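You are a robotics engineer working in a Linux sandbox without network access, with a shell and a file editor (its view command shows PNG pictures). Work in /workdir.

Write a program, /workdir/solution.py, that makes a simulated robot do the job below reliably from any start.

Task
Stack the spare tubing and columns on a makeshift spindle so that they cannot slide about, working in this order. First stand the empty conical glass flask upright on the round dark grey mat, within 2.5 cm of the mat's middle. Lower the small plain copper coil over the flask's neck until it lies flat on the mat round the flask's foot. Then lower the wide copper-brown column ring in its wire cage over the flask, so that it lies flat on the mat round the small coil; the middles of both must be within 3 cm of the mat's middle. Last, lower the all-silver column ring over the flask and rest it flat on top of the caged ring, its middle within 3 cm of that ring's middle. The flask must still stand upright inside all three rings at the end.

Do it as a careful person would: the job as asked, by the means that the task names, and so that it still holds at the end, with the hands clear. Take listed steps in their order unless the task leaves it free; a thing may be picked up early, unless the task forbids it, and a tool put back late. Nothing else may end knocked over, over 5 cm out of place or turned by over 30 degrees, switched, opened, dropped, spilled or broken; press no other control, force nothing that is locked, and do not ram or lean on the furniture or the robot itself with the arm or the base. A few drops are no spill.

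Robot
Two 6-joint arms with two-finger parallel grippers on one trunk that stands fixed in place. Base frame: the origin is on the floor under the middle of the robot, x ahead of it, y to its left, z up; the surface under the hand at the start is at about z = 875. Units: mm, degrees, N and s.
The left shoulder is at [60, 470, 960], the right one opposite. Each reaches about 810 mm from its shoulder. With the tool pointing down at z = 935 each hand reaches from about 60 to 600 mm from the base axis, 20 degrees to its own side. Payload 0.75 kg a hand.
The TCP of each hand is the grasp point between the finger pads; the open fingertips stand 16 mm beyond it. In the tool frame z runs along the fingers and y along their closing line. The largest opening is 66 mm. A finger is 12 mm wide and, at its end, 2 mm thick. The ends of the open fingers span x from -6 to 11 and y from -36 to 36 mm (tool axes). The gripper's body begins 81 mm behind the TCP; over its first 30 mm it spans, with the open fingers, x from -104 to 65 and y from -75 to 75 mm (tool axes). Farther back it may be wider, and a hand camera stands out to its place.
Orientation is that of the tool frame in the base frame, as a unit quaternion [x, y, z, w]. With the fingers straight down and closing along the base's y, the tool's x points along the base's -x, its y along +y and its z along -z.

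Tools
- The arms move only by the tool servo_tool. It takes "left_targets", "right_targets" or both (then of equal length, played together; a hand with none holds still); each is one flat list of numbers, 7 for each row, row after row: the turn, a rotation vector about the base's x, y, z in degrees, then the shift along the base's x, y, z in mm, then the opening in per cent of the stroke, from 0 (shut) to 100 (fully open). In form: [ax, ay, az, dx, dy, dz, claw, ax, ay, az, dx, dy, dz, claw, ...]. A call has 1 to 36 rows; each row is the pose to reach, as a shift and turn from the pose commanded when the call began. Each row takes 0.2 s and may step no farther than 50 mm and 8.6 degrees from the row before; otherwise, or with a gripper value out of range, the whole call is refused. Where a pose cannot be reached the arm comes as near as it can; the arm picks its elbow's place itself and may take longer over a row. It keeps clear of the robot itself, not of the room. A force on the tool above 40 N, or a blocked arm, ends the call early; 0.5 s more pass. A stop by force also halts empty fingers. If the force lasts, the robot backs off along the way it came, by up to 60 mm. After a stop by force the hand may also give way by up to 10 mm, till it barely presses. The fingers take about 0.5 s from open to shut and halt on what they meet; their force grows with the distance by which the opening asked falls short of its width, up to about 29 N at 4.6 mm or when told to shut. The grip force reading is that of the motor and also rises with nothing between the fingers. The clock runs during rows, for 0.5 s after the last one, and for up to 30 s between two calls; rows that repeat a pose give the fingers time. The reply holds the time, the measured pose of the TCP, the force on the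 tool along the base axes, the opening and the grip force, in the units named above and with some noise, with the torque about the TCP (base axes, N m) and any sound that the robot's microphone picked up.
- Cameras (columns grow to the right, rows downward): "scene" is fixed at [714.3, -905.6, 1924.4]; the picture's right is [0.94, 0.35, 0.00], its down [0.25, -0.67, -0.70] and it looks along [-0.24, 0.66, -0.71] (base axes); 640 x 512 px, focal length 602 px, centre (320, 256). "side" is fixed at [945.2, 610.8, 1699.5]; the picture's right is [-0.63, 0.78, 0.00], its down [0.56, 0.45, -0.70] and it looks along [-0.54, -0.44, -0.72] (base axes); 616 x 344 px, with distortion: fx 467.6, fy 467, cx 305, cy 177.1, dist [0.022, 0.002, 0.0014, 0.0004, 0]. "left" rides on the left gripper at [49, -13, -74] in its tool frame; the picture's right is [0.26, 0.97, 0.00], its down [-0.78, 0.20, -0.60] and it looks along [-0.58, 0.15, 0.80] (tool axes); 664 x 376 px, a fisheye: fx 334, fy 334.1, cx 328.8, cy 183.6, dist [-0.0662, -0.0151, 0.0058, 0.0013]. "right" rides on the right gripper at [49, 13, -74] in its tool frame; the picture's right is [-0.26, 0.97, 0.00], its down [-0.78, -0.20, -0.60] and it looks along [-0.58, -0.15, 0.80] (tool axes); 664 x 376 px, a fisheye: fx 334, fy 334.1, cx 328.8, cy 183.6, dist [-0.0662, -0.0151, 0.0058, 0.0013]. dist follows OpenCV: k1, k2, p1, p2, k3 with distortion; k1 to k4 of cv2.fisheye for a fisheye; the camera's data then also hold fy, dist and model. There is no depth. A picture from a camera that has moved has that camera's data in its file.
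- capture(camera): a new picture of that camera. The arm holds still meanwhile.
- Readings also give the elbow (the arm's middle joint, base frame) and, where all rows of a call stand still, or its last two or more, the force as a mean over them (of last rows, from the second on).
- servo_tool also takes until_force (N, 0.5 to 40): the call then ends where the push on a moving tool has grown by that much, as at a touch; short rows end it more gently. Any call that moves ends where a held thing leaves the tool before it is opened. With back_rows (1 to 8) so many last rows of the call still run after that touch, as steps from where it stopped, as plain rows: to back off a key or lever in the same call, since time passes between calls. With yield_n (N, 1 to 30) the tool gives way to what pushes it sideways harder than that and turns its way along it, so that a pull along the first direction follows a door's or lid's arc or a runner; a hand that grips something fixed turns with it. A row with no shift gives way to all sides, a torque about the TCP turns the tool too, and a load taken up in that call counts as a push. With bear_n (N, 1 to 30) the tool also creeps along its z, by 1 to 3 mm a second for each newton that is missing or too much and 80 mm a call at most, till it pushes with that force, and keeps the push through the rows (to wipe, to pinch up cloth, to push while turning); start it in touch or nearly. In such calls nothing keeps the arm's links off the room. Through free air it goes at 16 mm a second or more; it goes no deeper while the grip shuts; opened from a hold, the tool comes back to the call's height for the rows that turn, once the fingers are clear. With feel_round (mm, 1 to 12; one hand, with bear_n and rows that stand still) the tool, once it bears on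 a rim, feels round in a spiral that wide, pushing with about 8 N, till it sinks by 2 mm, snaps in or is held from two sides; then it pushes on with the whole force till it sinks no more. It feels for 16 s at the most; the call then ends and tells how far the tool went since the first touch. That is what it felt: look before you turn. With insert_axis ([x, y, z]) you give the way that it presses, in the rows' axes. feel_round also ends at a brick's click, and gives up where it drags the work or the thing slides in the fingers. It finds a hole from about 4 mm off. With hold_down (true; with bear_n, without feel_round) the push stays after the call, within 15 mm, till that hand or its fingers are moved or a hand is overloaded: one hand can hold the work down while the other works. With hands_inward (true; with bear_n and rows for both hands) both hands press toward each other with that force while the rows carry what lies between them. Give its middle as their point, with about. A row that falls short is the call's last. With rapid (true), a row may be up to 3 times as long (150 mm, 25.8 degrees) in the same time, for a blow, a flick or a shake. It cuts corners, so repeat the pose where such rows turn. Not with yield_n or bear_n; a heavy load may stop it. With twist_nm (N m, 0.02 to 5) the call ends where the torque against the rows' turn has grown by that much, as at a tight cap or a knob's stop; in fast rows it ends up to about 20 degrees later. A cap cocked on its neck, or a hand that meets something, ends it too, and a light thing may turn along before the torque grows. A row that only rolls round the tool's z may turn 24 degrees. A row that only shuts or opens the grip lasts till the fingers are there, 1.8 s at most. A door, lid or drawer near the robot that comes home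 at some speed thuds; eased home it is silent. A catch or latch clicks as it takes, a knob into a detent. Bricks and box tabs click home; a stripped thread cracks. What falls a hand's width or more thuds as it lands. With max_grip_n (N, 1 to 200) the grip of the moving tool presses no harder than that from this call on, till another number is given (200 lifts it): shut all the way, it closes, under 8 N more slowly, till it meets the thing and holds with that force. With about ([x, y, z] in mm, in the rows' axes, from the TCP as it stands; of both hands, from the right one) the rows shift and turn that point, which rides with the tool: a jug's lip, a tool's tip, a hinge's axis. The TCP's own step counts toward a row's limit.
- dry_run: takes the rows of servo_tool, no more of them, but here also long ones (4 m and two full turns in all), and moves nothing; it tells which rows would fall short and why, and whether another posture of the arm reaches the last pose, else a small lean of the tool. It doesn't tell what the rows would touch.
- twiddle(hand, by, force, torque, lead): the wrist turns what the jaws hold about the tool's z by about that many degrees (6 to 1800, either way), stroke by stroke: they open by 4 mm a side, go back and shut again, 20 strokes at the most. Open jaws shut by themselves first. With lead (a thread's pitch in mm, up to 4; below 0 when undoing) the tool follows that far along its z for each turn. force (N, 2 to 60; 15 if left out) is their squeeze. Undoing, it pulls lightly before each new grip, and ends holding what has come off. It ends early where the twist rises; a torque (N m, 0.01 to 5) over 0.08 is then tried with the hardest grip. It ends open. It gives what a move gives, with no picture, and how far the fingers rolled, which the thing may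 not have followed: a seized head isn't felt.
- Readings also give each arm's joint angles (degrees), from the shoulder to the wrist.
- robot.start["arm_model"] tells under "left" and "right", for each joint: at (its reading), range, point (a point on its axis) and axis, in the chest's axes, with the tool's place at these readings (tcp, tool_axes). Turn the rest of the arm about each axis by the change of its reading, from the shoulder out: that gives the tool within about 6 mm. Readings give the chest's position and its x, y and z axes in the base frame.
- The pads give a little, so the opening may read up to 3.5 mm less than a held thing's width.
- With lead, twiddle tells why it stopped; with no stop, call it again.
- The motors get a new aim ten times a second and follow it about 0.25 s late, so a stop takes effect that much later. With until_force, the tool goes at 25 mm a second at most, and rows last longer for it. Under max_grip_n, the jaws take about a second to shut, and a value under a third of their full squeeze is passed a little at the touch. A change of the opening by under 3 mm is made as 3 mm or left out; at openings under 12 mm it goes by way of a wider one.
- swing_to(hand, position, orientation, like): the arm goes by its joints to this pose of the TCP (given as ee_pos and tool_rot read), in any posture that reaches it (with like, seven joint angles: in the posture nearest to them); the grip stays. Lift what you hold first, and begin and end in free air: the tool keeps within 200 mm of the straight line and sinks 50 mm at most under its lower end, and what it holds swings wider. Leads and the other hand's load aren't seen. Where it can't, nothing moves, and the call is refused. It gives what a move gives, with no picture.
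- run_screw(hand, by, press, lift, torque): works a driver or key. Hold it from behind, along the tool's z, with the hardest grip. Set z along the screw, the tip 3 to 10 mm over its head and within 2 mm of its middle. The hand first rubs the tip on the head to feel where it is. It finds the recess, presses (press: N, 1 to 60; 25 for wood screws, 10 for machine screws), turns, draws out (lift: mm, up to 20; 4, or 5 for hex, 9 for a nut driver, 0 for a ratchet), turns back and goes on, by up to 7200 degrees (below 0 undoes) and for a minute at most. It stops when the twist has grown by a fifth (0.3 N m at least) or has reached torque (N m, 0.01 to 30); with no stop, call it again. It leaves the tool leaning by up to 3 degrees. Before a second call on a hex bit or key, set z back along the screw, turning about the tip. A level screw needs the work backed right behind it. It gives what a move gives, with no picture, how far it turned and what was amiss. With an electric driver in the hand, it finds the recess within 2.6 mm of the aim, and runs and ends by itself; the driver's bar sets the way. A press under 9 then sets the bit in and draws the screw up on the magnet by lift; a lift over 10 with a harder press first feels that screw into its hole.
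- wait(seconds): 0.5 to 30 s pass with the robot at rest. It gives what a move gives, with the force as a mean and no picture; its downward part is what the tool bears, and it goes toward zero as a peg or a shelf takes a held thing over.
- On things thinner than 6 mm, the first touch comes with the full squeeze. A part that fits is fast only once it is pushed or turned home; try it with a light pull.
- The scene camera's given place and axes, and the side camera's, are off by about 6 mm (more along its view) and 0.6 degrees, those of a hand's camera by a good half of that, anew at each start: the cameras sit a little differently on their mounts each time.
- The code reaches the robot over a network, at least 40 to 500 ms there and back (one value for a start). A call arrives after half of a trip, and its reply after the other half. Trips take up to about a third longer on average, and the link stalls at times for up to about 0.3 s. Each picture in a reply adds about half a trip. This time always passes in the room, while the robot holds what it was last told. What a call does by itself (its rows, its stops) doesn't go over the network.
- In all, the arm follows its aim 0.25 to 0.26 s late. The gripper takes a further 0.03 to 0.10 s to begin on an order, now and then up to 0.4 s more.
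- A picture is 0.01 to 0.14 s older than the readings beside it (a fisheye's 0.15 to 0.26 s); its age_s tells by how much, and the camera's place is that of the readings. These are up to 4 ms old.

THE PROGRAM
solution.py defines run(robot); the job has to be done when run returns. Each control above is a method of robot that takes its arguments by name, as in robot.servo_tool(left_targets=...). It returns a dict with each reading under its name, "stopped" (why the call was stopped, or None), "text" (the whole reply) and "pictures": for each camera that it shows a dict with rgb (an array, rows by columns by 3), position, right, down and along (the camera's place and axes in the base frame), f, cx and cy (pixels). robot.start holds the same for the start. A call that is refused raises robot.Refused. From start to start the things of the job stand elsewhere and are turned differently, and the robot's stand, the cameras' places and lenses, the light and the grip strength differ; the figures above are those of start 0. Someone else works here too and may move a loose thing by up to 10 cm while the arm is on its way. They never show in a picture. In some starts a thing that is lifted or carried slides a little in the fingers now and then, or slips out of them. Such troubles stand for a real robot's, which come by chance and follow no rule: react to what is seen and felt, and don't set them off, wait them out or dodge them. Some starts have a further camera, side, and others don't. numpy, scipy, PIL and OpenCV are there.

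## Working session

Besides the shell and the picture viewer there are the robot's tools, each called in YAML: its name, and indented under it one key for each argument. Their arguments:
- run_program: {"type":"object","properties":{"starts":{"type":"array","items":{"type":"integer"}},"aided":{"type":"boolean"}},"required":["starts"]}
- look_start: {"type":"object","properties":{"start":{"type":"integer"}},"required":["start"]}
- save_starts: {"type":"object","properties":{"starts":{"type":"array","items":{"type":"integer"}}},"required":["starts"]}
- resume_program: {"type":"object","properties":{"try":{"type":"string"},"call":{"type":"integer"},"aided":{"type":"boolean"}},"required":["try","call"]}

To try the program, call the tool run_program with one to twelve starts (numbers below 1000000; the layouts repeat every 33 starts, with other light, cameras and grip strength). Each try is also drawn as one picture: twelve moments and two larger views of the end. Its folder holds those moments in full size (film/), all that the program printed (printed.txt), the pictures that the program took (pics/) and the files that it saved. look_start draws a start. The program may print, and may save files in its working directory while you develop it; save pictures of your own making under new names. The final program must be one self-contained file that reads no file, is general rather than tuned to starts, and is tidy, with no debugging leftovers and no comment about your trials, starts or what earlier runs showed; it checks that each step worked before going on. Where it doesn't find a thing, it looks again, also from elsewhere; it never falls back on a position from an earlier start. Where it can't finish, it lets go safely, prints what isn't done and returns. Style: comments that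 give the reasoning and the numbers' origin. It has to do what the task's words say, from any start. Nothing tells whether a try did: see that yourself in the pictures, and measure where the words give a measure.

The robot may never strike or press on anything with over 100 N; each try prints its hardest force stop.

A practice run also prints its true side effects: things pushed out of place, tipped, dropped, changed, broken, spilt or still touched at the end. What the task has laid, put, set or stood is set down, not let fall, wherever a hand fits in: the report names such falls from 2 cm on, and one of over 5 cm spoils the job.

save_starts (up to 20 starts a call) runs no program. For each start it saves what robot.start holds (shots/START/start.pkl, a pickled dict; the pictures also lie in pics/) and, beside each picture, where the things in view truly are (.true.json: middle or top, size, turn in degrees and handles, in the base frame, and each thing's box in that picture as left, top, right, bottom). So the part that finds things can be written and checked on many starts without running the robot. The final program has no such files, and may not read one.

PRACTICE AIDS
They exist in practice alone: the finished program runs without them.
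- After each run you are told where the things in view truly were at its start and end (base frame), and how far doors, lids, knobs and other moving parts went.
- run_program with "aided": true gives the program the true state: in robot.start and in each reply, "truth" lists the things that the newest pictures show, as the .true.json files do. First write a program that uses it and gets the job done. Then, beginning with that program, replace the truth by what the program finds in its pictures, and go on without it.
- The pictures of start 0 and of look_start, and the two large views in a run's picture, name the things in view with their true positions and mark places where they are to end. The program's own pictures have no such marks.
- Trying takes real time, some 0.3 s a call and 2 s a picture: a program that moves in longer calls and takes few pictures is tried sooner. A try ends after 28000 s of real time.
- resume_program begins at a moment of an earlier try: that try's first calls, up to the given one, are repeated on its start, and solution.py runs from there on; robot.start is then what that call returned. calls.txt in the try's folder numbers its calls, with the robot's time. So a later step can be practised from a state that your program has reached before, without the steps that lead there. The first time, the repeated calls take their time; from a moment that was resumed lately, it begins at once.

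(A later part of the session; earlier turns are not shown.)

```bash
cd /workdir && ls && cat dev/lg.sh && wc -l dev/sol.py && sed -n 1,420p dev/sol.py
```

```text
dev
pics
runs
shots
solution.py
start0
#!/bin/bash
# lg.sh run from to
awk -v a=$2 -v b=$3 '{ if (match($0,/#[0-9]+/)) n=substr($0,RSTART+1,RLENGTH-1)+0; if (n>=a && n<=b) print }' /workdir/runs/$1/log.txt | sed 's/ q \[[^]]*\]//; s/\/settle\/move//; s/find_near\/refind/fn/; s/  */ /g; s/the commanded pose is now the measured one//g' | cut -c1-${4:-190}
1229 dev/sol.py
"""Stand the flask on the mat, then lower the coil, the caged ring and the silver ring over it.

Seeing: each thing is a few circles of known size.  Their outline is drawn into a picture and
moved until it lies on the picture's edges, which gives the thing's place and tilt from one view.
The fixed cameras tell roughly where things are; everything that has to be exact is measured with
the hand's camera, the held thing and its goal in the same picture, so that the errors of the
arm's readings cancel.

Units are mm and degrees, in the base frame.  A thing's place is the middle of its underside.
"""
from dataclasses import dataclass

import cv2
import numpy as np
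from scipy.spatial.transform import Rotation

UP = np.array([0.0, 0.0, 1.0])
BENCH = 875.0
BENCH_AREA = np.array([[200.0, -700.0], [680.0, 700.0]])  # all that the hands can reach of it
TRAVEL = BENCH + 160  # TCP height at which the whole hand clears the flask and the racks


@dataclass(frozen=True)
class Kind:
    label: str
    radius: float
    height: float
    wall: float = 0  # radius at which the fingers pinch it (0: across its axis)
    width: float = 0  # what the opening reads when they do
    grip_height: float = 0  # height of the pinched spot above the underside
    grip_depth: float = 0  # how far beyond the TCP that spot lies between the pads
    lean: float = 0  # the hand leans back by this much, about its closing line
    opening: float = 0  # opening on the way in
    headroom: float = 0  # it is carried this far over other things, and 10 mm farther over the bench


# The gripper's body begins 97 mm above the fingertips and the flask is 106 mm tall, so an upright
# hand could not take a ring down to the mat.  Leaning by 35 degrees moves the body past the neck,
# points the hand's camera straight down and adds reach.  All are taken deep, so that a slide does
# not lose them: the fingertips' lowest corner ends 5 to 9 mm above a ring's underside.
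# The arm sags by up to 12 mm on a long way, and a ring may slide down in the fingers by 20.  The
# flask is kept far lower: if it slips, it has to land before its 30 mm of neck are out of the fingers.
KINDS = {
    "mat": Kind("mat", 110, 3),
    "flask": Kind("flask", 31, 106, 0, 25, 89, 2, 45, 58, 5),
    "coil": Kind("copper coil", 55, 16, 51, 6, 14.5, 10, 35, 38, 34),
    "cage": Kind("caged ring", 87, 34, 76, 14.5, 23, 4, 35, 44, 34),
    "silver": Kind("silver ring", 85, 34, 79.5, 8, 22, 4, 35, 38, 34),
}
ORDER = ("flask", "coil", "cage", "silver")
RESTS_AT = {"flask": 3, "coil": 3, "cage": 3, "silver": 37}  # in the stack, above the bench


class Setback(Exception):
    """A step did not work, but may when it is tried again."""


# ---------------------------------------------------------------------------------- geometry

def unit(v):
    return v / np.linalg.norm(v, axis=-1, keepdims=True)


def turn(vector):
    """Rotation matrix of a rotation vector in degrees."""
    return Rotation.from_rotvec(vector, degrees=True).as_matrix()


def turn_vector(matrix):
    return Rotation.from_matrix(matrix).as_rotvec(degrees=True)


def about_z(angle):
    c, s = np.cos(np.radians(angle)), np.sin(np.radians(angle))
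    return np.array([[c, -s, 0], [s, c, 0], [0, 0, 1]])


def about_y(angle):
    c, s = np.cos(np.radians(angle)), np.sin(np.radians(angle))
    return np.array([[c, 0, s], [0, 1, 0], [-s, 0, c]])


def between(a, b):
    """The shortest turn, as a rotation vector, that takes direction a to direction b."""
    axis = np.cross(a, b)
    size = np.linalg.norm(axis)
    return axis / (size + 1e-12) * np.degrees(np.arctan2(size, a @ b))


def apart(a, b):
    """Distance as seen from above."""
    return np.linalg.norm((a - b)[..., :2], axis=-1)


def at_height(place, z):
    return np.array([place[0], place[1], z])


@dataclass
class Pose:
    place: np.ndarray
    axes: np.ndarray
    match: float = 0.0  # how well the visible part of the outline lies on edges, 0 to about 0.6
    seen: float = 0.0  # share of the outline that is in view

    @property
    def tilt(self):
        return np.linalg.norm(between(self.axes[:, 2], UP))

    @property
    def rest_axis(self):
        """The axis of a thing at rest: a small tilt is more likely the camera's than its own."""
        return self.axes[:, 2] if self.tilt > 8 else UP

    @property
    def evidence(self):
        return self.match * self.seen

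    def moved(self, place, axes):
        """This pose, given in the frame (place, axes), in that frame's parent."""
        return Pose(place + axes @ self.place, axes @ self.axes, self.match, self.seen)

    def within(self, place, axes):
        return Pose((self.place - place) @ axes, axes.T @ self.axes, self.match, self.seen)


# ------------------------------------------------------------------------------------ seeing

# For each kind of edge: the channel it shows in, the contrast (grey levels) under which it fades
# out, the smoothing along it (pixels), and the number of directions told apart in steps of 22.5
# degrees (16 where it matters which side is the brighter one).
CUES = {
    "wire": ("white", 8, 1.5, 8),
    "copper": ("copper", 8, 2.0, 16),
    "bright": ("white", 12, 2.0, 16),
    "step": ("grey", 2, 3.5, 8),
}
PIXELS_PER_MM = 1.4  # near edges are sought in a shrunk picture, where a wire is about 3 px wide


class View:
    """A picture with its camera, and maps of where edges of each kind and direction lie."""

    def __init__(self, picture):
        self.origin = np.array(picture["position"], float)
        axes = np.array([picture["right"], picture["down"], picture["along"]], float).T
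        self.axes = Rotation.from_matrix(axes).as_matrix()
        self.focal = np.float32([picture["f"], picture.get("fy", picture["f"])])
        self.middle = np.float32([picture["cx"], picture["cy"]])
        self.dist = picture.get("dist")
        self.fisheye = picture.get("model") == "fisheye"
        rgb = np.float32(picture["rgb"])
        self.rows, self.cols = rgb.shape[:2]

        # Bench, robot and floor are grey, so the dull pixels tell the colour cast.
        sample = rgb[::4, ::4].reshape(-1, 3)
        high, low = sample.max(1), sample.min(1)
        dull = sample[(low > 20) & (high < 130) & (high < 1.6 * low)]
        if len(dull) > 100:
            rgb = rgb / np.median(dull / dull.mean(1, keepdims=True), 0)
        red, green, blue = np.moveaxis(rgb, 2, 0)
        # Seen from straight above, a lamp can bleach copper to white, so there white counts too.
        self.channels = {"grey": (red + green + blue) / 3,
                         "white": (green + 2 * blue) / 3,  # steel and glass are bright, copper dark
                         "copper": np.maximum(red - blue * (0.5 if self.fisheye else 1), 0)}

        self.visible = np.zeros((self.rows, self.cols), np.float32)
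        self.visible[3:-3, 3:-3] = 1
        if self.fisheye:  # black beyond its image circle
            v, u = np.mgrid[:self.rows, :self.cols]
            self.visible[np.hypot(u - self.middle[0], v - self.middle[1]) > 0.985 * self.focal[0]] = 0
        self.maps = {}

    def project(self, points):
        x, y, z = np.moveaxis(np.float32((points - self.origin) @ self.axes), -1, 0)
        if self.fisheye:
            k1, k2, k3, k4 = map(float, self.dist)
            r = np.hypot(x, y) + 1e-6
            angle = np.arctan2(r, z)
            a2 = np.minimum(angle * angle, 2)
            scale = angle * (1 + a2 * (k1 + a2 * (k2 + a2 * (k3 + a2 * k4)))) / r
            x, y = x * scale, y * scale
        else:
            x, y = x / np.maximum(z, 1), y / np.maximum(z, 1)
            if self.dist is not None:
                k1, k2, p1, p2, k3 = map(float, self.dist)
                r2 = np.minimum(x * x + y * y, 2)
                scale = 1 + r2 * (k1 + r2 * (k2 + r2 * k3))
                x, y = (x * scale + 2 * p1 * x * y + p2 * (r2 + 2 * x * x),
                        y * scale + 2 * p2 * x * y + p1 * (r2 + 2 * y * y))
        return np.stack([x, y], -1) * self.focal + self.middle

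    def rotate(self, rotation, pivot):
        self.origin = pivot + rotation @ (self.origin - pivot)
        self.axes = rotation @ self.axes

    def hide(self, corners):
        """Ignore what a convex body with these corners covers."""
        share = np.linspace(0, 1, 6)[:, None, None, None]  # straight edges bend in a fisheye
        points = corners[:, None] * share + corners[None] * (1 - share)
        cv2.fillConvexPoly(self.visible, cv2.convexHull(np.int32(self.project(points.reshape(-1, 3)))), 0)
        self.maps = {}

    def edges(self, cue, level, blur):
        """One map for each direction, in the picture shrunk by sqrt(2) ** level.

        With blur None, an edge reads near 1 whatever its contrast.  Otherwise that map is blurred
        and its local mean taken off, so that mere clutter scores nothing.
        """
        key = (cue, level, blur)
        if key not in self.maps:
            size = tuple(round(n / 2 ** (level / 2)) for n in (self.cols, self.rows))
            visible = np.float32(cv2.resize(self.visible, size, interpolation=cv2.INTER_AREA) > 0.99)
            visible[:2] = visible[-2:] = 0
            if blur is None:
                image = cv2.resize(self.channels[CUES[cue][0]], size, interpolation=cv2.INTER_AREA)
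                maps = [edge_map(image, cue, 22.5 * way) for way in range(CUES[cue][3])]
            else:
                window = (2 * int(3 * blur + 6) + 1,) * 2
                maps = [((cv2.GaussianBlur(m, (0, 0), blur) if blur else m) - cv2.blur(m, window))
                        * float(np.hypot(1, 0.6 * blur)) for m in self.edges(cue, level, None)]
            self.maps[key] = np.array(maps) * visible
        return self.maps[key]


def edge_map(image, cue, direction):
    _, floor, along, _ = CUES[cue]
    c, s = np.cos(np.radians(direction)), np.sin(np.radians(direction))
    v, u = np.mgrid[-5:6, -5:6]

    def stroke(offset):
        kernel = np.exp(-0.5 * (((u * c + v * s - offset) / 0.65) ** 2 + ((v * c - u * s) / along) ** 2))
        return np.float32(kernel / kernel.sum())

    if cue == "wire":  # brighter than both of its sides
        line = cv2.filter2D(image, -1, stroke(0)[1:-1, 1:-1])
        sides = [cv2.warpAffine(line, np.array([[1, 0, d * c], [0, 1, d * s]]), line.shape[::-1],
                                borderMode=cv2.BORDER_REPLICATE) for d in (-2, 2)]
        strength = line - np.maximum(*sides)
    else:
        strength = cv2.filter2D(image, -1, stroke(1) - stroke(-1))
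    strength = np.abs(strength) if cue == "step" else np.maximum(strength, 0)
    return strength / (cv2.dilate(strength, np.ones((5, 5), np.uint8)) + floor)


def hoop(radius, z, count=53, radius_y=None):
    """Points and tangents of a level circle or ellipse."""
    angle = (np.arange(count) + 0.5) * 2 * np.pi / count
    a, b, c, s = radius, radius_y or radius, np.cos(angle), np.sin(angle)
    return np.stack([a * c, b * s, z + 0 * c], 1), unit(np.stack([-a * s, b * c, 0 * c], 1))


def band_edges(cue, radii, heights, tube, eye, weights, count=53):
    """Outer and inner silhouette of a wound band whose corner turns have these radii and heights."""
    corners = np.array([hoop(r, z, count)[0] for r in radii for z in heights])
    tangents = hoop(1, 0, count)[1]
    parts = []
    for side, weight in zip((1, -1), weights):
        outward = unit(np.cross(corners.mean(0) - eye, tangents)) * side
        farthest = np.argmax(np.sum(corners * outward, 2), 0)
        parts.append((cue, corners[farthest, np.arange(count)] + tube * outward, tangents * side, weight))
    return parts


def outline(name, eye):
    """What shows of a thing from this eye (in the thing's frame): (cue, points, tangents, weight).

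    The sizes are the things' own, measured in pictures from known distances.
    """
    def facing(points, tangents):  # +1 where the eye looks square at a wall's outside, -1 its inside
        return np.sum(unit(eye - points) * np.cross(tangents, UP), 1)

    if name == "mat":  # slightly oval
        return [("step", *hoop(100.7, 2, 120, 109.7), 1)]
    if name == "flask":  # of the glass only the foot's rim and the lip stand out
        return [("wire", *hoop(28.9, 1.3, 40), 1), ("wire", *hoop(12.75, 103.6, 28), 1)]
    if name == "coil":
        return band_edges("copper", (49.65, 52.95), (1.6, 13.4), 1.6, eye, (1, 0.6))
    if name == "cage":  # two wire hoops on top, two below where the winding does not hide them
        parts = band_edges("copper", (74, 82.5), (4, 30), 0, eye, (0.5, 0.5), 31)
        for radius, side in ((71.4, -1), (85, 1)):
            points, tangents = hoop(radius, 1.2)
            shows = side * facing(points, tangents) > 0.15
            parts += [("wire", *hoop(radius, 33.3), 1), ("wire", points[shows], tangents[shows], 0.6)]
        return parts
    heights = 5 + 6.15 * np.arange(4)  # the silver ring's turns, told apart only from near and aside
    parts = band_edges("bright", (79.7,), heights, 1.4, eye, (1, 1))
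    for z in heights:
        points, tangents = hoop(79.7, z)
        shows = np.abs(facing(points, tangents)) > np.maximum(0.5, np.linalg.norm(eye - points, axis=1) / 500)
        parts.append(("wire", points[shows], tangents[shows], 0.5))
    return parts


class Probes:
    """A thing's outline as sample points in one view, good for poses near the given one."""

    def __init__(self, view, name, place, axes):
        self.view, self.groups = view, []
        points, weights, normals = [], [], []
        for cue, part, tangents, weight in outline(name, (view.origin - place) @ axes):
            world, along = place + part @ axes.T, tangents @ axes.T
            normal = unit(view.project(world + along) - view.project(world - along))[:, ::-1] * [1, -1]
            way = np.round(np.arctan2(normal[:, 1], normal[:, 0]) * 8 / np.pi).astype(int) % CUES[cue][3]
            scale = view.focal[0] / np.linalg.norm(world - view.origin, axis=1) / PIXELS_PER_MM
            levels = np.clip(np.round(2 * np.log2(scale)), 0, 4).astype(int)
            self.groups += [(cue, level, len(weights) + np.flatnonzero(levels == level), way[levels == level])
                            for level in set(levels.tolist())]
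            points.append(part)
            normals.append(normal * 2 ** (levels[:, None] / 2))
            weights += [weight] * len(part)
        self.points, self.normals = np.vstack(points), np.float32(np.vstack(normals))
        self.weights = np.float32(weights) / np.float32(sum(weights))

    def pixels(self, places, axes):
        return self.view.project(places[..., None, :] + self.points @ np.swapaxes(axes, -1, -2))

    def read(self, pixels, blur):
        values = np.empty(pixels.shape[:2], np.float32)
        for cue, level, index, way in self.groups:
            maps = self.view.edges(cue, level, blur)
            _, rows, cols = maps.shape
            u = (pixels[:, index, 0] + 0.5) * (cols / self.view.cols) - 0.5
            v = np.clip((pixels[:, index, 1] + 0.5) * (rows / self.view.rows) - 0.5, 0, rows - 1)
            values[:, index] = cv2.remap(maps.reshape(-1, cols), u, v + np.float32(way * rows), cv2.INTER_LINEAR)
        return values

    def score(self, places, axes, blur):
        return self.read(self.pixels(places, axes), blur) @ self.weights

    def seen(self, place, axes):
        visible = cv2.remap(self.view.visible, self.pixels(place, axes)[None], None, cv2.INTER_NEAREST)
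        return float(visible[0] @ self.weights)


def doubt(lever, tip, swing=0.0, shift=1.0, slide=0.0, spin=0.0):
    """How far a guessed pose may be off, as a matrix from six unit normals to shift and turn.

    The thing may tip and swing (degrees) about a pivot from which it lies at `lever`, shift any
    way, slide level (mm) and spin about its own axis.  All are standard deviations.
    """
    causes = np.zeros((6, 9))
    causes[:3, :3] = np.cross(np.diag(np.radians([tip, tip, swing])), lever).T
    causes[3:5, :2] = np.eye(2) * tip
    causes[:3, 3:6] = np.diag([np.hypot(shift, slide)] * 2 + [shift])
    causes[3:, 6:] = np.diag([0.05, 0.05, spin + 0.05])
    return np.linalg.cholesky(causes @ causes.T)


def fit(view, name, guess, spread, tries=1500):
    """The pose near the guess at which the outline lies best on the picture's edges."""
    def poses(z):
        x = z @ spread.T
        return guess.place + x[:, :3], turn(x[:, 3:] * [1, 1, 0]) @ guess.axes @ turn(x[:, 3:] * [0, 0, 1])

    # Parallel wires make many near misses, so many starts are drawn and the best followed together.
    z = np.random.default_rng(0).normal(0, 1.2, (tries, 6))
    z[0] = 0
    probes = Probes(view, name, guess.place, guess.axes)
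    z = z[[0, *np.argsort(-probes.score(*poses(z), 3))[:max(6, tries // 40)]]]
    for reaches, keep in (((4, 3, 3, 2, 2, 2, 1.5, 1.5, 1.5, 1, 1, 1), 6),
                          ((2, 1.5, 1.5, 1, 1, 1, 1, 1, 0.75, 0.75, 0.75), 1)):
        places, axes = poses(z[0] + 0.1 * np.eye(7, 6, -1))
        probes = Probes(view, name, places[0], axes[0])
        pixels = probes.pixels(places, axes)
        slopes = np.sum((pixels[1:] - pixels[0]) * probes.normals, 2) / np.sum(probes.normals ** 2, 1) / 0.1
        for reach in reaches:
            # Each probe is pulled across its edge to what lies within reach; least squares does the rest.
            steps = np.linspace(-2 * reach, 2 * reach, int(4 * reach) + 1, dtype=np.float32)
            pixels = probes.pixels(*poses(z)) + steps[:, None, None, None] * probes.normals
            pull = probes.read(pixels.reshape(-1, *pixels.shape[2:]), None).reshape(pixels.shape[:3]) ** 3
            pull *= np.exp(-0.5 * (steps / reach) ** 2)[:, None, None]
            total = pull.sum(0)
            offset = np.tensordot(steps, pull, 1) / (total + 1e-6)
            weight = total / (total + 0.15) * probes.weights * 600 / reach ** 2
            stiffness = (slopes * weight[:, None]) @ slopes.T + np.eye(6)
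            z = z + 1.6 * np.linalg.solve(stiffness, ((weight * offset) @ slopes.T - z)[..., None])[..., 0]
        z = z[np.argsort(0.0005 * np.sum(z * z, 1) - probes.score(*poses(z), 0))[:keep]]
    places, axes = poses(z)
    probes = Probes(view, name, places[0], axes[0])
    seen = probes.seen(places[0], axes[0])
    return Pose(places[0], axes[0], float(probes.score(places, axes, 0)[0]) / max(seen, 0.2), seen)


def ways_to_lie(name, z, leaning=False):
    """(height, axes) in which a thing may lie on a surface at height z."""
    if name == "mat":
        return [(z, about_z(spin)) for spin in range(0, 180, 30)]
    ways = [(z, np.eye(3))]
    for tilt, step in ((13, 45), (26, 30)) if leaning else ():  # with its lowest edge on that surface
        height = z + KINDS[name].radius * np.sin(np.radians(tilt))
        ways += [(height, turn(tilt * about_z(side)[:, 0])) for side in range(0, 360, step)]
    return ways


def search(view, name, area, ways, count):
    """The likeliest poses of a thing that lies in one of these ways within an area, best first."""
    distance = np.linalg.norm(at_height(area.mean(0), BENCH) - view.origin)
    step = max(3.0, 1.6 * distance / view.focal[0])  # under two pixels
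    blur = 2 if view.fisheye else 0.8  # a hand's camera is aimed less exactly; blur drowns faint edges
    n = max(8, int(0.12 * distance / step))  # the outline hardly changes over a tile this wide
    offsets = (np.arange(n) - (n - 1) / 2) * step
    tile = np.array([(x, y, 0) for x in offsets for y in offsets])
    places, turns, scores = [], [], []
    for x in np.arange(area[0, 0], area[1, 0], n * step) + n * step / 2:
        for y in np.arange(area[0, 1], area[1, 1], n * step) + n * step / 2:
            for z, axes in ways:
                middle = np.array([x, y, z])
                places.append(middle + tile)
                turns += [axes] * len(tile)
                scores.append(Probes(view, name, middle, axes).score(middle + tile, axes, blur))
    places, scores = np.vstack(places), np.concatenate(scores)
    best = []
    for _ in range(count):
        i = np.argmax(scores)
        best.append(Pose(places[i], turns[i]))
        scores[apart(places, places[i]) < 20] = -1
    return best
```

```bash
cd /workdir && sed -n 420,830p dev/sol.py
```

```text
# -------------------------------------------------------------------------------------- arms

UPPER_ARM, FOREARM, WRIST = 305.8, 300.0, 199.7  # link lengths, from the arm model
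SHOULDER_OFFSET = 11.2  # the upper arm's slant at a shoulder reading of 0
FRICTION = np.array([0.1, 0.85, 0.35, 0.1, 0.1, 0.1])  # each joint stops this far short of its aim
FINGERS_DOWN = np.diag([-1.0, 1.0, -1.0])
STROKE = 66.0
FULL_STRETCH = 598  # shoulder to wrist, of 606 mm
TOUCH = 9.5  # N upward on the hand; on a free way down, friction alone shows as up to 8.5

# Corners of one finger in tool axes, y counted from its pad, as the hand's camera shows it.
FINGER = np.array([(x, y, z) for z, xs, ys in ((17, (-4, 10), (-1, 3)), (-25, (-22, 20), (2, 24)),
                                               (-45, (-32, 31), (4, 31)), (-58, (-32, 31), (5, 31)),
                                               (-75, (-24, 24), (6, 31))) for x in xs for y in ys], float)
# What sticks out of the open hand: fingertips, finger roots, the rail's ends and the two cameras.
HAND = np.array([(x, side * y, z) for side in (1, -1) for x, y, z in (
    (0, 26, 16), (-30, 55, -45), (30, 55, -45), (-20, 83, -81), (20, 83, -81),
    (-104, 25, -81), (-60, 25, -81), (65, 30, -74))], float)


class Arm:
    """One arm.  Its orientations are the true ones, as far as its camera has told them."""

    def __init__(self, robot, side):
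        self.robot, self.side = robot, side
        self.sign = 1 if side == "left" else -1
        self.shoulder = np.array([60.0, 470.0 * self.sign, 960.0])
        self.skew = np.eye(3)  # from the hand's orientation as read to the true one, in tool axes
        self.camera_ahead = 0.0  # the camera truly sits so much farther along its view than its data say
        self.sightings = 0
        self.last_way = np.zeros(6)  # the way each joint last turned
        self.opening = STROKE
        self.take_readings(robot.start)

    def take_readings(self, reply):
        self.place = np.array(reply[self.side + "_ee_pos"], float)
        self.read_axes = Rotation.from_quat(reply[self.side + "_tool_rot"]).as_matrix()
        self.width = reply[self.side + "_width"]
        self.push = reply[self.side + "_force"][2]

    @property
    def axes(self):
        return self.read_axes @ self.skew

    def stretch(self, place, axes):
        """Distance from the shoulder to the wrist."""
        return np.linalg.norm(place - WRIST * (axes @ self.skew.T)[:, 2] - self.shoulder)

    def joints(self, place, axes):
        axes = axes @ self.skew.T
        wrist = place - WRIST * axes[:, 2] - self.shoulder
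        cosine = (wrist @ wrist - UPPER_ARM ** 2 - FOREARM ** 2) / (2 * UPPER_ARM * FOREARM)
        bend = np.arccos(np.clip(cosine, -1, 1))
        slant = (np.arctan2(np.hypot(*wrist[:2]), wrist[2])
                 - np.arctan2(FOREARM * np.sin(bend), UPPER_ARM + FOREARM * np.cos(bend)))
        arm = np.degrees([np.arctan2(wrist[1], wrist[0]), slant, bend])
        m = (about_z(arm[0]) @ about_y(arm[1] + arm[2])).T @ axes
        return np.append(arm, np.degrees([np.arctan2(m[1, 2], m[0, 2]), np.arccos(np.clip(m[2, 2], -1, 1)),
                                          np.arctan2(m[2, 1], -m[2, 0])]))

    def reading_at(self, q):
        upper = about_z(q[0]) @ about_y(q[1])
        fore = upper @ about_y(q[2])
        axes = fore @ about_z(q[3]) @ about_y(q[4]) @ about_z(q[5])
        return self.shoulder + UPPER_ARM * upper[:, 2] + FOREARM * fore[:, 2] + WRIST * axes[:, 2], axes

    def servo(self, rows, **options):
        reply = self.robot.servo_tool(**{self.side + "_targets": np.ravel(rows).tolist()}, **options)
        self.take_readings(reply)
        if reply["stopped"]:
            self.last_way = np.zeros(6)
            raise Setback(f"the {self.side} arm was stopped: {reply['stopped']}")

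    def follow(self, path):
        """Go through poses.  Each joint's aim leads by its friction, so that it arrives."""
        for first in range(0, len(path), 30):
            last = self.joints(self.place, self.axes)
            origin, origin_axes = self.reading_at(last + FRICTION * self.last_way)
            rows = []
            for place, axes in path[first:first + 30]:
                q = self.joints(place, axes)
                turns = np.abs(q - last) > 0.12
                self.last_way, last = np.where(turns, np.sign(q - last), self.last_way), np.where(turns, q, last)
                aim, aim_axes = self.reading_at(q + FRICTION * self.last_way)
                rows.append([*turn_vector(aim_axes @ origin_axes.T), *(aim - origin), 100 * self.opening / STROKE])
            self.servo(rows + rows[-1:])  # the repeated row lets the hand come to rest for a picture
            if np.linalg.norm(self.place - place) > 40:  # soft joints leave 15 mm at most
                self.last_way = np.zeros(6)
                raise Setback(f"the {self.side} arm cannot go that way")

    def line(self, place, axes, step, carried):
        """Poses on the straight way to a pose; `carried` (tool axes) is the point that keeps to it."""
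        start, start_axes = self.place + self.axes @ carried, self.axes
        # Turn about the vertical the way round that keeps the hand's last joint within its range.
        change = self.joints(place, axes) - self.joints(self.place, start_axes)
        wanted = change[0] - change[5]
        yaw = np.degrees(np.arctan2(*axes[1::-1, 1]) - np.arctan2(*start_axes[1::-1, 1]))
        yaw += 360 * np.round((wanted - yaw) / 360)
        rest = turn_vector(about_z(-yaw) @ axes @ start_axes.T)
        shift = place + axes @ carried - start
        angle = np.hypot(yaw, np.linalg.norm(rest))
        length = np.linalg.norm(shift) + np.radians(angle) * np.linalg.norm(carried)
        count = int(max(length / step, angle / 6)) + 1
        path = []
        for share in np.arange(1, count + 1) / count:
            turned = about_z(share * yaw) @ turn(share * rest) @ start_axes
            path.append((start + share * shift - turned @ carried, turned))
        return path

    def move(self, place, axes=None, step=25, carried=np.zeros(3)):
        self.follow(self.line(place, self.axes if axes is None else axes, step, carried))

    def settle(self, place, axes, step=25, within=2.5):
        """Move, and make up for what the soft joints leave undone, unless the hand meets something."""
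        for _ in range(3):
            self.move(place, axes, step)
            miss = np.linalg.norm(self.place - place)
            if miss < within or (self.push > TOUCH and self.place[2] > place[2]):
                break
        if miss > 10:
            raise Setback(f"the {self.side} hand stays {miss:.0f} mm short of its aim")

    def feel_down(self, place, axes):
        """Go down in small steps until the hand is borne near a pose; tell how far above it that is."""
        gap = self.place[2] - place[2]
        for _ in range(int(max(gap, 0) / 2) + 6):
            if gap < -7 or self.push > TOUCH + 5 * (gap > 3):  # heights are known to about 3 mm
                break
            before = gap
            self.move(at_height(place, self.place[2] - 3.5), axes)
            gap = self.place[2] - place[2]
            if gap < 2 and before - gap < 1:
                break
        return gap

    def within_reach(self, place, axes):
        """This place, drawn toward the shoulder as far as the arm needs."""
        while self.stretch(place, axes) > FULL_STRETCH and apart(place, self.shoulder) > 100:
            place = place + 3 * unit(at_height(self.shoulder - place, 0))
        return place

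    def rise(self, z, step=25):
        if self.place[2] < z - 5:
            self.move(self.within_reach(at_height(self.place, z), self.axes), step=step)

    def grip(self, opening):
        # A limit over the gripper's own force keeps the full squeeze, but makes the jaws shut gently.
        self.opening = min(opening, STROKE)
        self.servo([[0, 0, 0, 0, 0, 0, 100 * self.opening / STROKE]] * 3, max_grip_n=40)

    def look(self):
        view = View(self.robot.capture(camera=self.side)["pictures"][self.side])
        view.origin += self.camera_ahead * view.axes[:, 2]
        view.rotate(self.axes @ self.read_axes.T, self.place)
        for side in (1, -1):
            view.hide(self.place + ((FINGER + [0, self.width / 2, 0]) * [1, side, 1]) @ self.axes.T)
        return view

    def level_by(self, view, pose):
        """Take the tilt of a thing that lies flat as the hand's own error, and correct both."""
        before = self.axes
        error = turn_vector(self.read_axes.T @ turn(between(pose.axes[:, 2], UP)) @ before)
        self.skew = turn(error * 10 / max(np.linalg.norm(error), 10))  # more than 10 degrees is not the hand's
        fix = self.axes @ before.T
        view.rotate(fix, self.place)
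        return pose.moved(self.place - fix @ self.place, fix)

    def range_by(self, view, pose):
        """Take the height of a thing on the bench as the camera's error, and correct both.

        Along its view the camera's place is off by up to 10 mm, the arm's height by about 3, so
        the error is averaged over the sightings and a fifth of it is left to the arm.
        """
        self.sightings += 1
        step = np.clip(pose.place[2] - BENCH, -12, 12) * 0.8 / self.sightings
        self.camera_ahead += step
        return pose.moved(step * view.axes[:, 2], np.eye(3))

    def usual_hold(self, name):
        """Pose of a thing in the tool frame when it is held as intended.

        The pads' middle line lies at x = 2.  A ring lies on the side away from the hand's camera,
        which leaves the camera a free view of it.
        """
        kind = KINDS[name]
        axes = (FINGERS_DOWN @ about_y(kind.lean)).T
        pinched = np.array([2, self.sign * kind.wall, kind.grip_depth])
        return Pose(pinched - kind.grip_height * axes[:, 2], axes)

    def strain(self, place, axes, spare):
        """Cost of a pose: low in the middle of the arm's range, infinite outside it.

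        The hand keeps to one half of its roll: on the way to the other, the wrist bends too far.
        """
        stretch, q = self.stretch(place, axes), self.joints(place, axes)
        if stretch > FULL_STRETCH - spare or not (10 < self.sign * q[5] < 165 and abs(q[3]) < 80 and 15 < q[4] < 110):
            return np.inf
        return ((max(stretch - 470, 0) / 80) ** 2 + (max(350 - stretch, 0) / 60) ** 2
                + (max(abs(q[5]) - 130, 0) / 50) ** 2)


def hand_pose(hold, place, azimuth, axis=UP):
    """Pose of the hand at which a thing with this hold is at a place, level or with this axis."""
    axes = turn(between(UP, axis)) @ about_z(azimuth) @ FINGERS_DOWN @ turn(between(hold.axes[:, 2], -UP))
    return place - axes @ hold.place, axes


# --------------------------------------------------------------------------------------- job

# A thing's own outline matches with 0.3 to 0.6 where it lies free, and with 0.2 or so deep in the
# stack.  Clutter stays under 0.2 at a given place, but a wide search turns up some with 0.3.
FAIR_MATCH, GOOD_MATCH, SURE_MATCH = 0.15, 0.22, 0.32
OVER_LIP = 106 + 15  # above the flask's foot: a ring's underside just before it is threaded on
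# What each thing is centred on and how far off it may end: the task's figures less 3 mm for measuring.
CENTRED_ON = {"flask": ("mat", 22), "coil": ("mat", 27), "cage": ("mat", 27), "silver": ("cage", 27)}


def found(pose, match=GOOD_MATCH):
    return pose.match > match and pose.seen > 0.17


def drum(pose, radius, height):
    """Corners of a body that takes in a round thing."""
    return pose.place + np.vstack([hoop(radius, z, 16)[0] for z in (0, height)]) @ pose.axes.T


def lying_at(place, z=BENCH):
    return Pose(at_height(place, z), np.eye(3))


class Job:
    def __init__(self, robot):
        self.robot = robot
        self.arms = [Arm(robot, "left"), Arm(robot, "right")]
        self.things = {}  # name: its pose when it was last seen
        self.lost = set(KINDS)  # what has to be looked for
        self.in_vain = []  # (name, place) where a hand's camera looked and did not find it
        self.astray = set()  # rings that have fallen, and so may lean on something
        self.pile = []  # what has been put in the stack, from the bottom
        self.sound = 0  # how many of those have been seen to lie right
        self.held = None  # (arm, name, pose in the tool frame)
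        self.fumbles = 0  # setbacks since the held thing was picked up
        self.shaken = False  # whether the stack has to be looked at before anything more goes on it

    def free_arms(self):
        return [arm for arm in self.arms if self.held is None or arm is not self.held[0]]

    def nearest_arm(self, place):
        return min(self.arms, key=lambda arm: apart(arm.shoulder, place))

    # ------------------------------------------------------------------------------ finding

    def survey(self):
        """Find what is lost, roughly, with the fixed cameras."""
        for arm in reversed(self.free_arms()):
            self.park(arm)
        views = [View(self.robot.capture(camera=camera)["pictures"][camera])
                 for camera in ("scene", "side") if camera in self.robot.start["pictures"]]
        for name in [name for name in KINDS if name in self.lost - self.astray]:
            spread = doubt(UP, 0, shift=1, slide=4, spin=10 * (name == "mat"))
            hits = [fit(view, name, guess, spread, 100)
                    for view in views for guess in search(view, name, BENCH_AREA, ways_to_lie(name, BENCH), 6)]
            hits = [hit for hit in hits if self.could_be(name, hit) and self.untried(name, hit)]
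            if hits:  # a place that both cameras agree on, within their errors, counts for more
                best = max(hits, key=lambda a: a.evidence + max(
                    (b.evidence for b in hits if b is not a and apart(a.place, b.place) < 40), default=0) / 2)
                if best.evidence > 0.17:
                    self.things[name] = Pose(at_height(best.place, BENCH), best.axes, best.match, best.seen)
                    self.lost.remove(name)

    def sweep(self):
        """Look for what is still lost with the hands' cameras: where it last was, then all over the bench."""
        last = [self.things[name].place for name in KINDS if name in self.lost and name in self.things]
        for place in last + [(400, y) for y in (90, 290, 490, -90, -290, -490)]:
            if not self.lost:
                break
            spot = lying_at(place)
            arm = self.nearest_arm(spot.place)
            view = self.look_down(arm, spot.place, 150)
            for name in [name for name in KINDS if name in self.lost]:
                if name in self.astray:  # it may be half hidden, so less of a match will do near where it fell
                    pose = self.find_fallen(view, name, spot)
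                    near = apart(pose.place, self.things[name].place) < 150 and self.untried(name, pose)
                    if found(pose, FAIR_MATCH if near else SURE_MATCH):
                        self.things[name] = pose
                        self.lost.remove(name)
                else:
                    pose = self.find_near(view, name, spot, 170)
                    if found(pose, SURE_MATCH) and self.could_be(name, pose):
                        self.things[name] = arm.level_by(view, pose)
                        self.lost.remove(name)
        self.astray -= self.lost  # it has rolled away, and is for the fixed cameras to find

    def untried(self, name, pose):
        return all(apart(pose.place, place) > 25 for other, place in self.in_vain if other == name)

    def could_be(self, name, pose):
        """A find has to lie on the bench, and not be the other of the two big rings, which look alike."""
        other = {"silver": "cage", "cage": "silver"}.get(name)
        if other and other not in self.lost and apart(pose.place, self.things[other].place) < 25:
            return False
        return (abs(pose.place[2] - BENCH) < 20
                and np.all(BENCH_AREA[0] < pose.place[:2]) and np.all(pose.place[:2] < BENCH_AREA[1]))

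    def miss(self, name):
        """A thing is not where it was thought to be, so what lies loose may have been mixed up."""
        self.in_vain.append((name, self.things[name].place))
        if name in self.pile[1:]:
            self.pile.remove(name)
            self.astray.add(name)
        self.lost |= {name} | {n for n in ORDER if n not in self.pile and self.held is None}
        return Setback(f"the {KINDS[name].label} is not under the hand")

    def refind(self, view, name, guess, tip=3.0, slide=6.0, shift=4.0):
        """Fit a thing that should lie flat near a guess; `tip` is the doubt in the camera's aim."""
        spread = doubt(guess.place - view.origin, tip, shift=shift, slide=slide, spin=12 * (name == "mat"))
        return fit(view, name, guess, spread)

    def find_near(self, view, name, guess, within=130):
        """The same, where the thing may have been pushed aside since."""
        pose = self.refind(view, name, guess, slide=10)
        if not found(pose, SURE_MATCH):
            area = guess.place[:2] + np.array([[-within], [within]])
            hits = search(view, name, area, ways_to_lie(name, guess.place[2]), 3)
            others = [self.refind(view, name, hit) for hit in hits]
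            pose = max([pose] + [p for p in others if found(p, SURE_MATCH) and self.could_be(name, p)],
                       key=lambda p: p.match * min(p.seen, 0.4))
        return pose

    def find_fallen(self, view, name, guess):
        """The same for a ring that has fallen, and so may lie or lean on something."""
        on_top = None
        if name == "silver" and "cage" in self.pile:  # the cage's wires would pass for it
            cage = self.refind(view, "cage", self.things["cage"], slide=10)
            on_top = self.refind(view, name, Pose(cage.place + 34 * cage.axes[:, 2], cage.axes), 1, 12, 2)
            view.hide(drum(cage, 89, 66))
        area = guess.place[:2] + np.array([[-130], [130]])
        hits = [guess] + search(view, name, area, ways_to_lie(name, BENCH, leaning=True), 3)
        for tip in (6, 3):
            hits = [fit(view, name, hit, doubt(UP, tip, shift=tip), 3000) for hit in hits]
        # Nearly edge on, a ring's outline fits any straight edge.
        pose = max([guess] + [p for p in hits if p.tilt < 40], key=lambda p: p.match * min(p.seen, 0.4))
        # The silver ring tips off the cage only when it is over 33 mm off its middle.
        if on_top and not (found(pose, FAIR_MATCH) and apart(pose.place, cage.place) > 33):
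            return on_top
        return pose

    def look_down(self, arm, place, lift):
        """A view from straight above a place, between the open fingers, `lift` over the flask's neck."""
        bearing = np.degrees(np.arctan2(*(place - arm.shoulder)[1::-1]))
        target, axes = hand_pose(arm.usual_hold("flask"), place + lift * UP, bearing - 140 * arm.sign)
        self.make_way(arm)
        arm.rise(TRAVEL)
        arm.opening = STROKE
        arm.move(arm.within_reach(target, axes), axes)
        return arm.look()

    def sight(self, arm, name):
        """Measure a thing that lies below the hand."""
        view = arm.look()
        flat = name not in self.astray and name not in self.pile
        if flat:
            pose = self.find_near(view, name, self.things[name])
        else:
            pose = self.refind(view, name, self.things[name], slide=10)
            leaning = fit(view, name, pose, doubt(UP, 7, shift=8, slide=4), 4000)
            pose = leaning if leaning.match > pose.match + 0.04 else pose
        if not found(pose, GOOD_MATCH if flat else FAIR_MATCH):
            raise self.miss(name)
        self.things[name] = arm.range_by(view, arm.level_by(view, pose)) if flat else pose
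        return self.things[name]

    def check_hold(self, view, spread=None):
        """Measure how the held thing sits in the fingers now, and blank it out of the view."""
        arm, name, hold = self.held
        kind = KINDS[name]
        if arm.width < kind.width / 2:
            raise Setback(f"the {kind.label} is not in the fingers")
        guess = hold.moved(arm.place, arm.axes)
        lever = guess.place - arm.place
        pose = fit(view, name, guess, doubt(lever, 0.5, swing=1, shift=0.5) if spread is None else spread)
        if pose.match < 0.85 * hold.match:  # it may have slid; a near miss must not be taken for that
            slid = fit(view, name, guess, doubt(lever, 6, swing=6, shift=6), 4000)
            pose = slid if found(slid) and slid.match > pose.match + 0.05 else pose
        pose.match = max(pose.match, 0.9 * hold.match)
        self.held = (arm, name, pose.within(arm.place, arm.axes))
        if kind.wall:
            wall = np.array([hoop(kind.wall + r, z, 24)[0] for r in (-7, 10) for z in (0, kind.height + 1)])
            for i in range(24):
                view.hide(pose.place + wall[:, [i - 1, i]].reshape(-1, 3) @ pose.axes.T)
        else:
            view.hide(pose.place + hoop(16, kind.height - 2, 16)[0] @ pose.axes.T)

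    def first_fault(self, arm, view):
        """Measure the whole stack; (how many things lie right from the bottom, what ails the next)."""
        flask = self.find_near(view, "flask", self.things["flask"])
        if not found(flask) or flask.tilt > 12:  # the hand's own tilt is known to 7 degrees
            return 0, "is not seen standing upright"
        poses = {"flask": arm.level_by(view, flask)}
        for name in self.pile[1:]:
            guess = Pose(poses["flask"].place + (RESTS_AT[name] - 3) * UP, np.eye(3))
            poses[name] = self.refind(view, name, guess, tip=1, slide=8, shift=2)
        guess = Pose(poses["flask"].place - 3 * UP, self.things["mat"].axes)
        if "cage" in poses:  # the big rings may hide the mat's rim, and their own is easily taken for it
            for name in self.pile[2:]:
                view.hide(drum(poses[name], 89, 34))
            mat = self.refind(view, "mat", guess, tip=1, slide=8, shift=2)
            if found(mat, SURE_MATCH):
                poses["mat"] = mat
        else:
```

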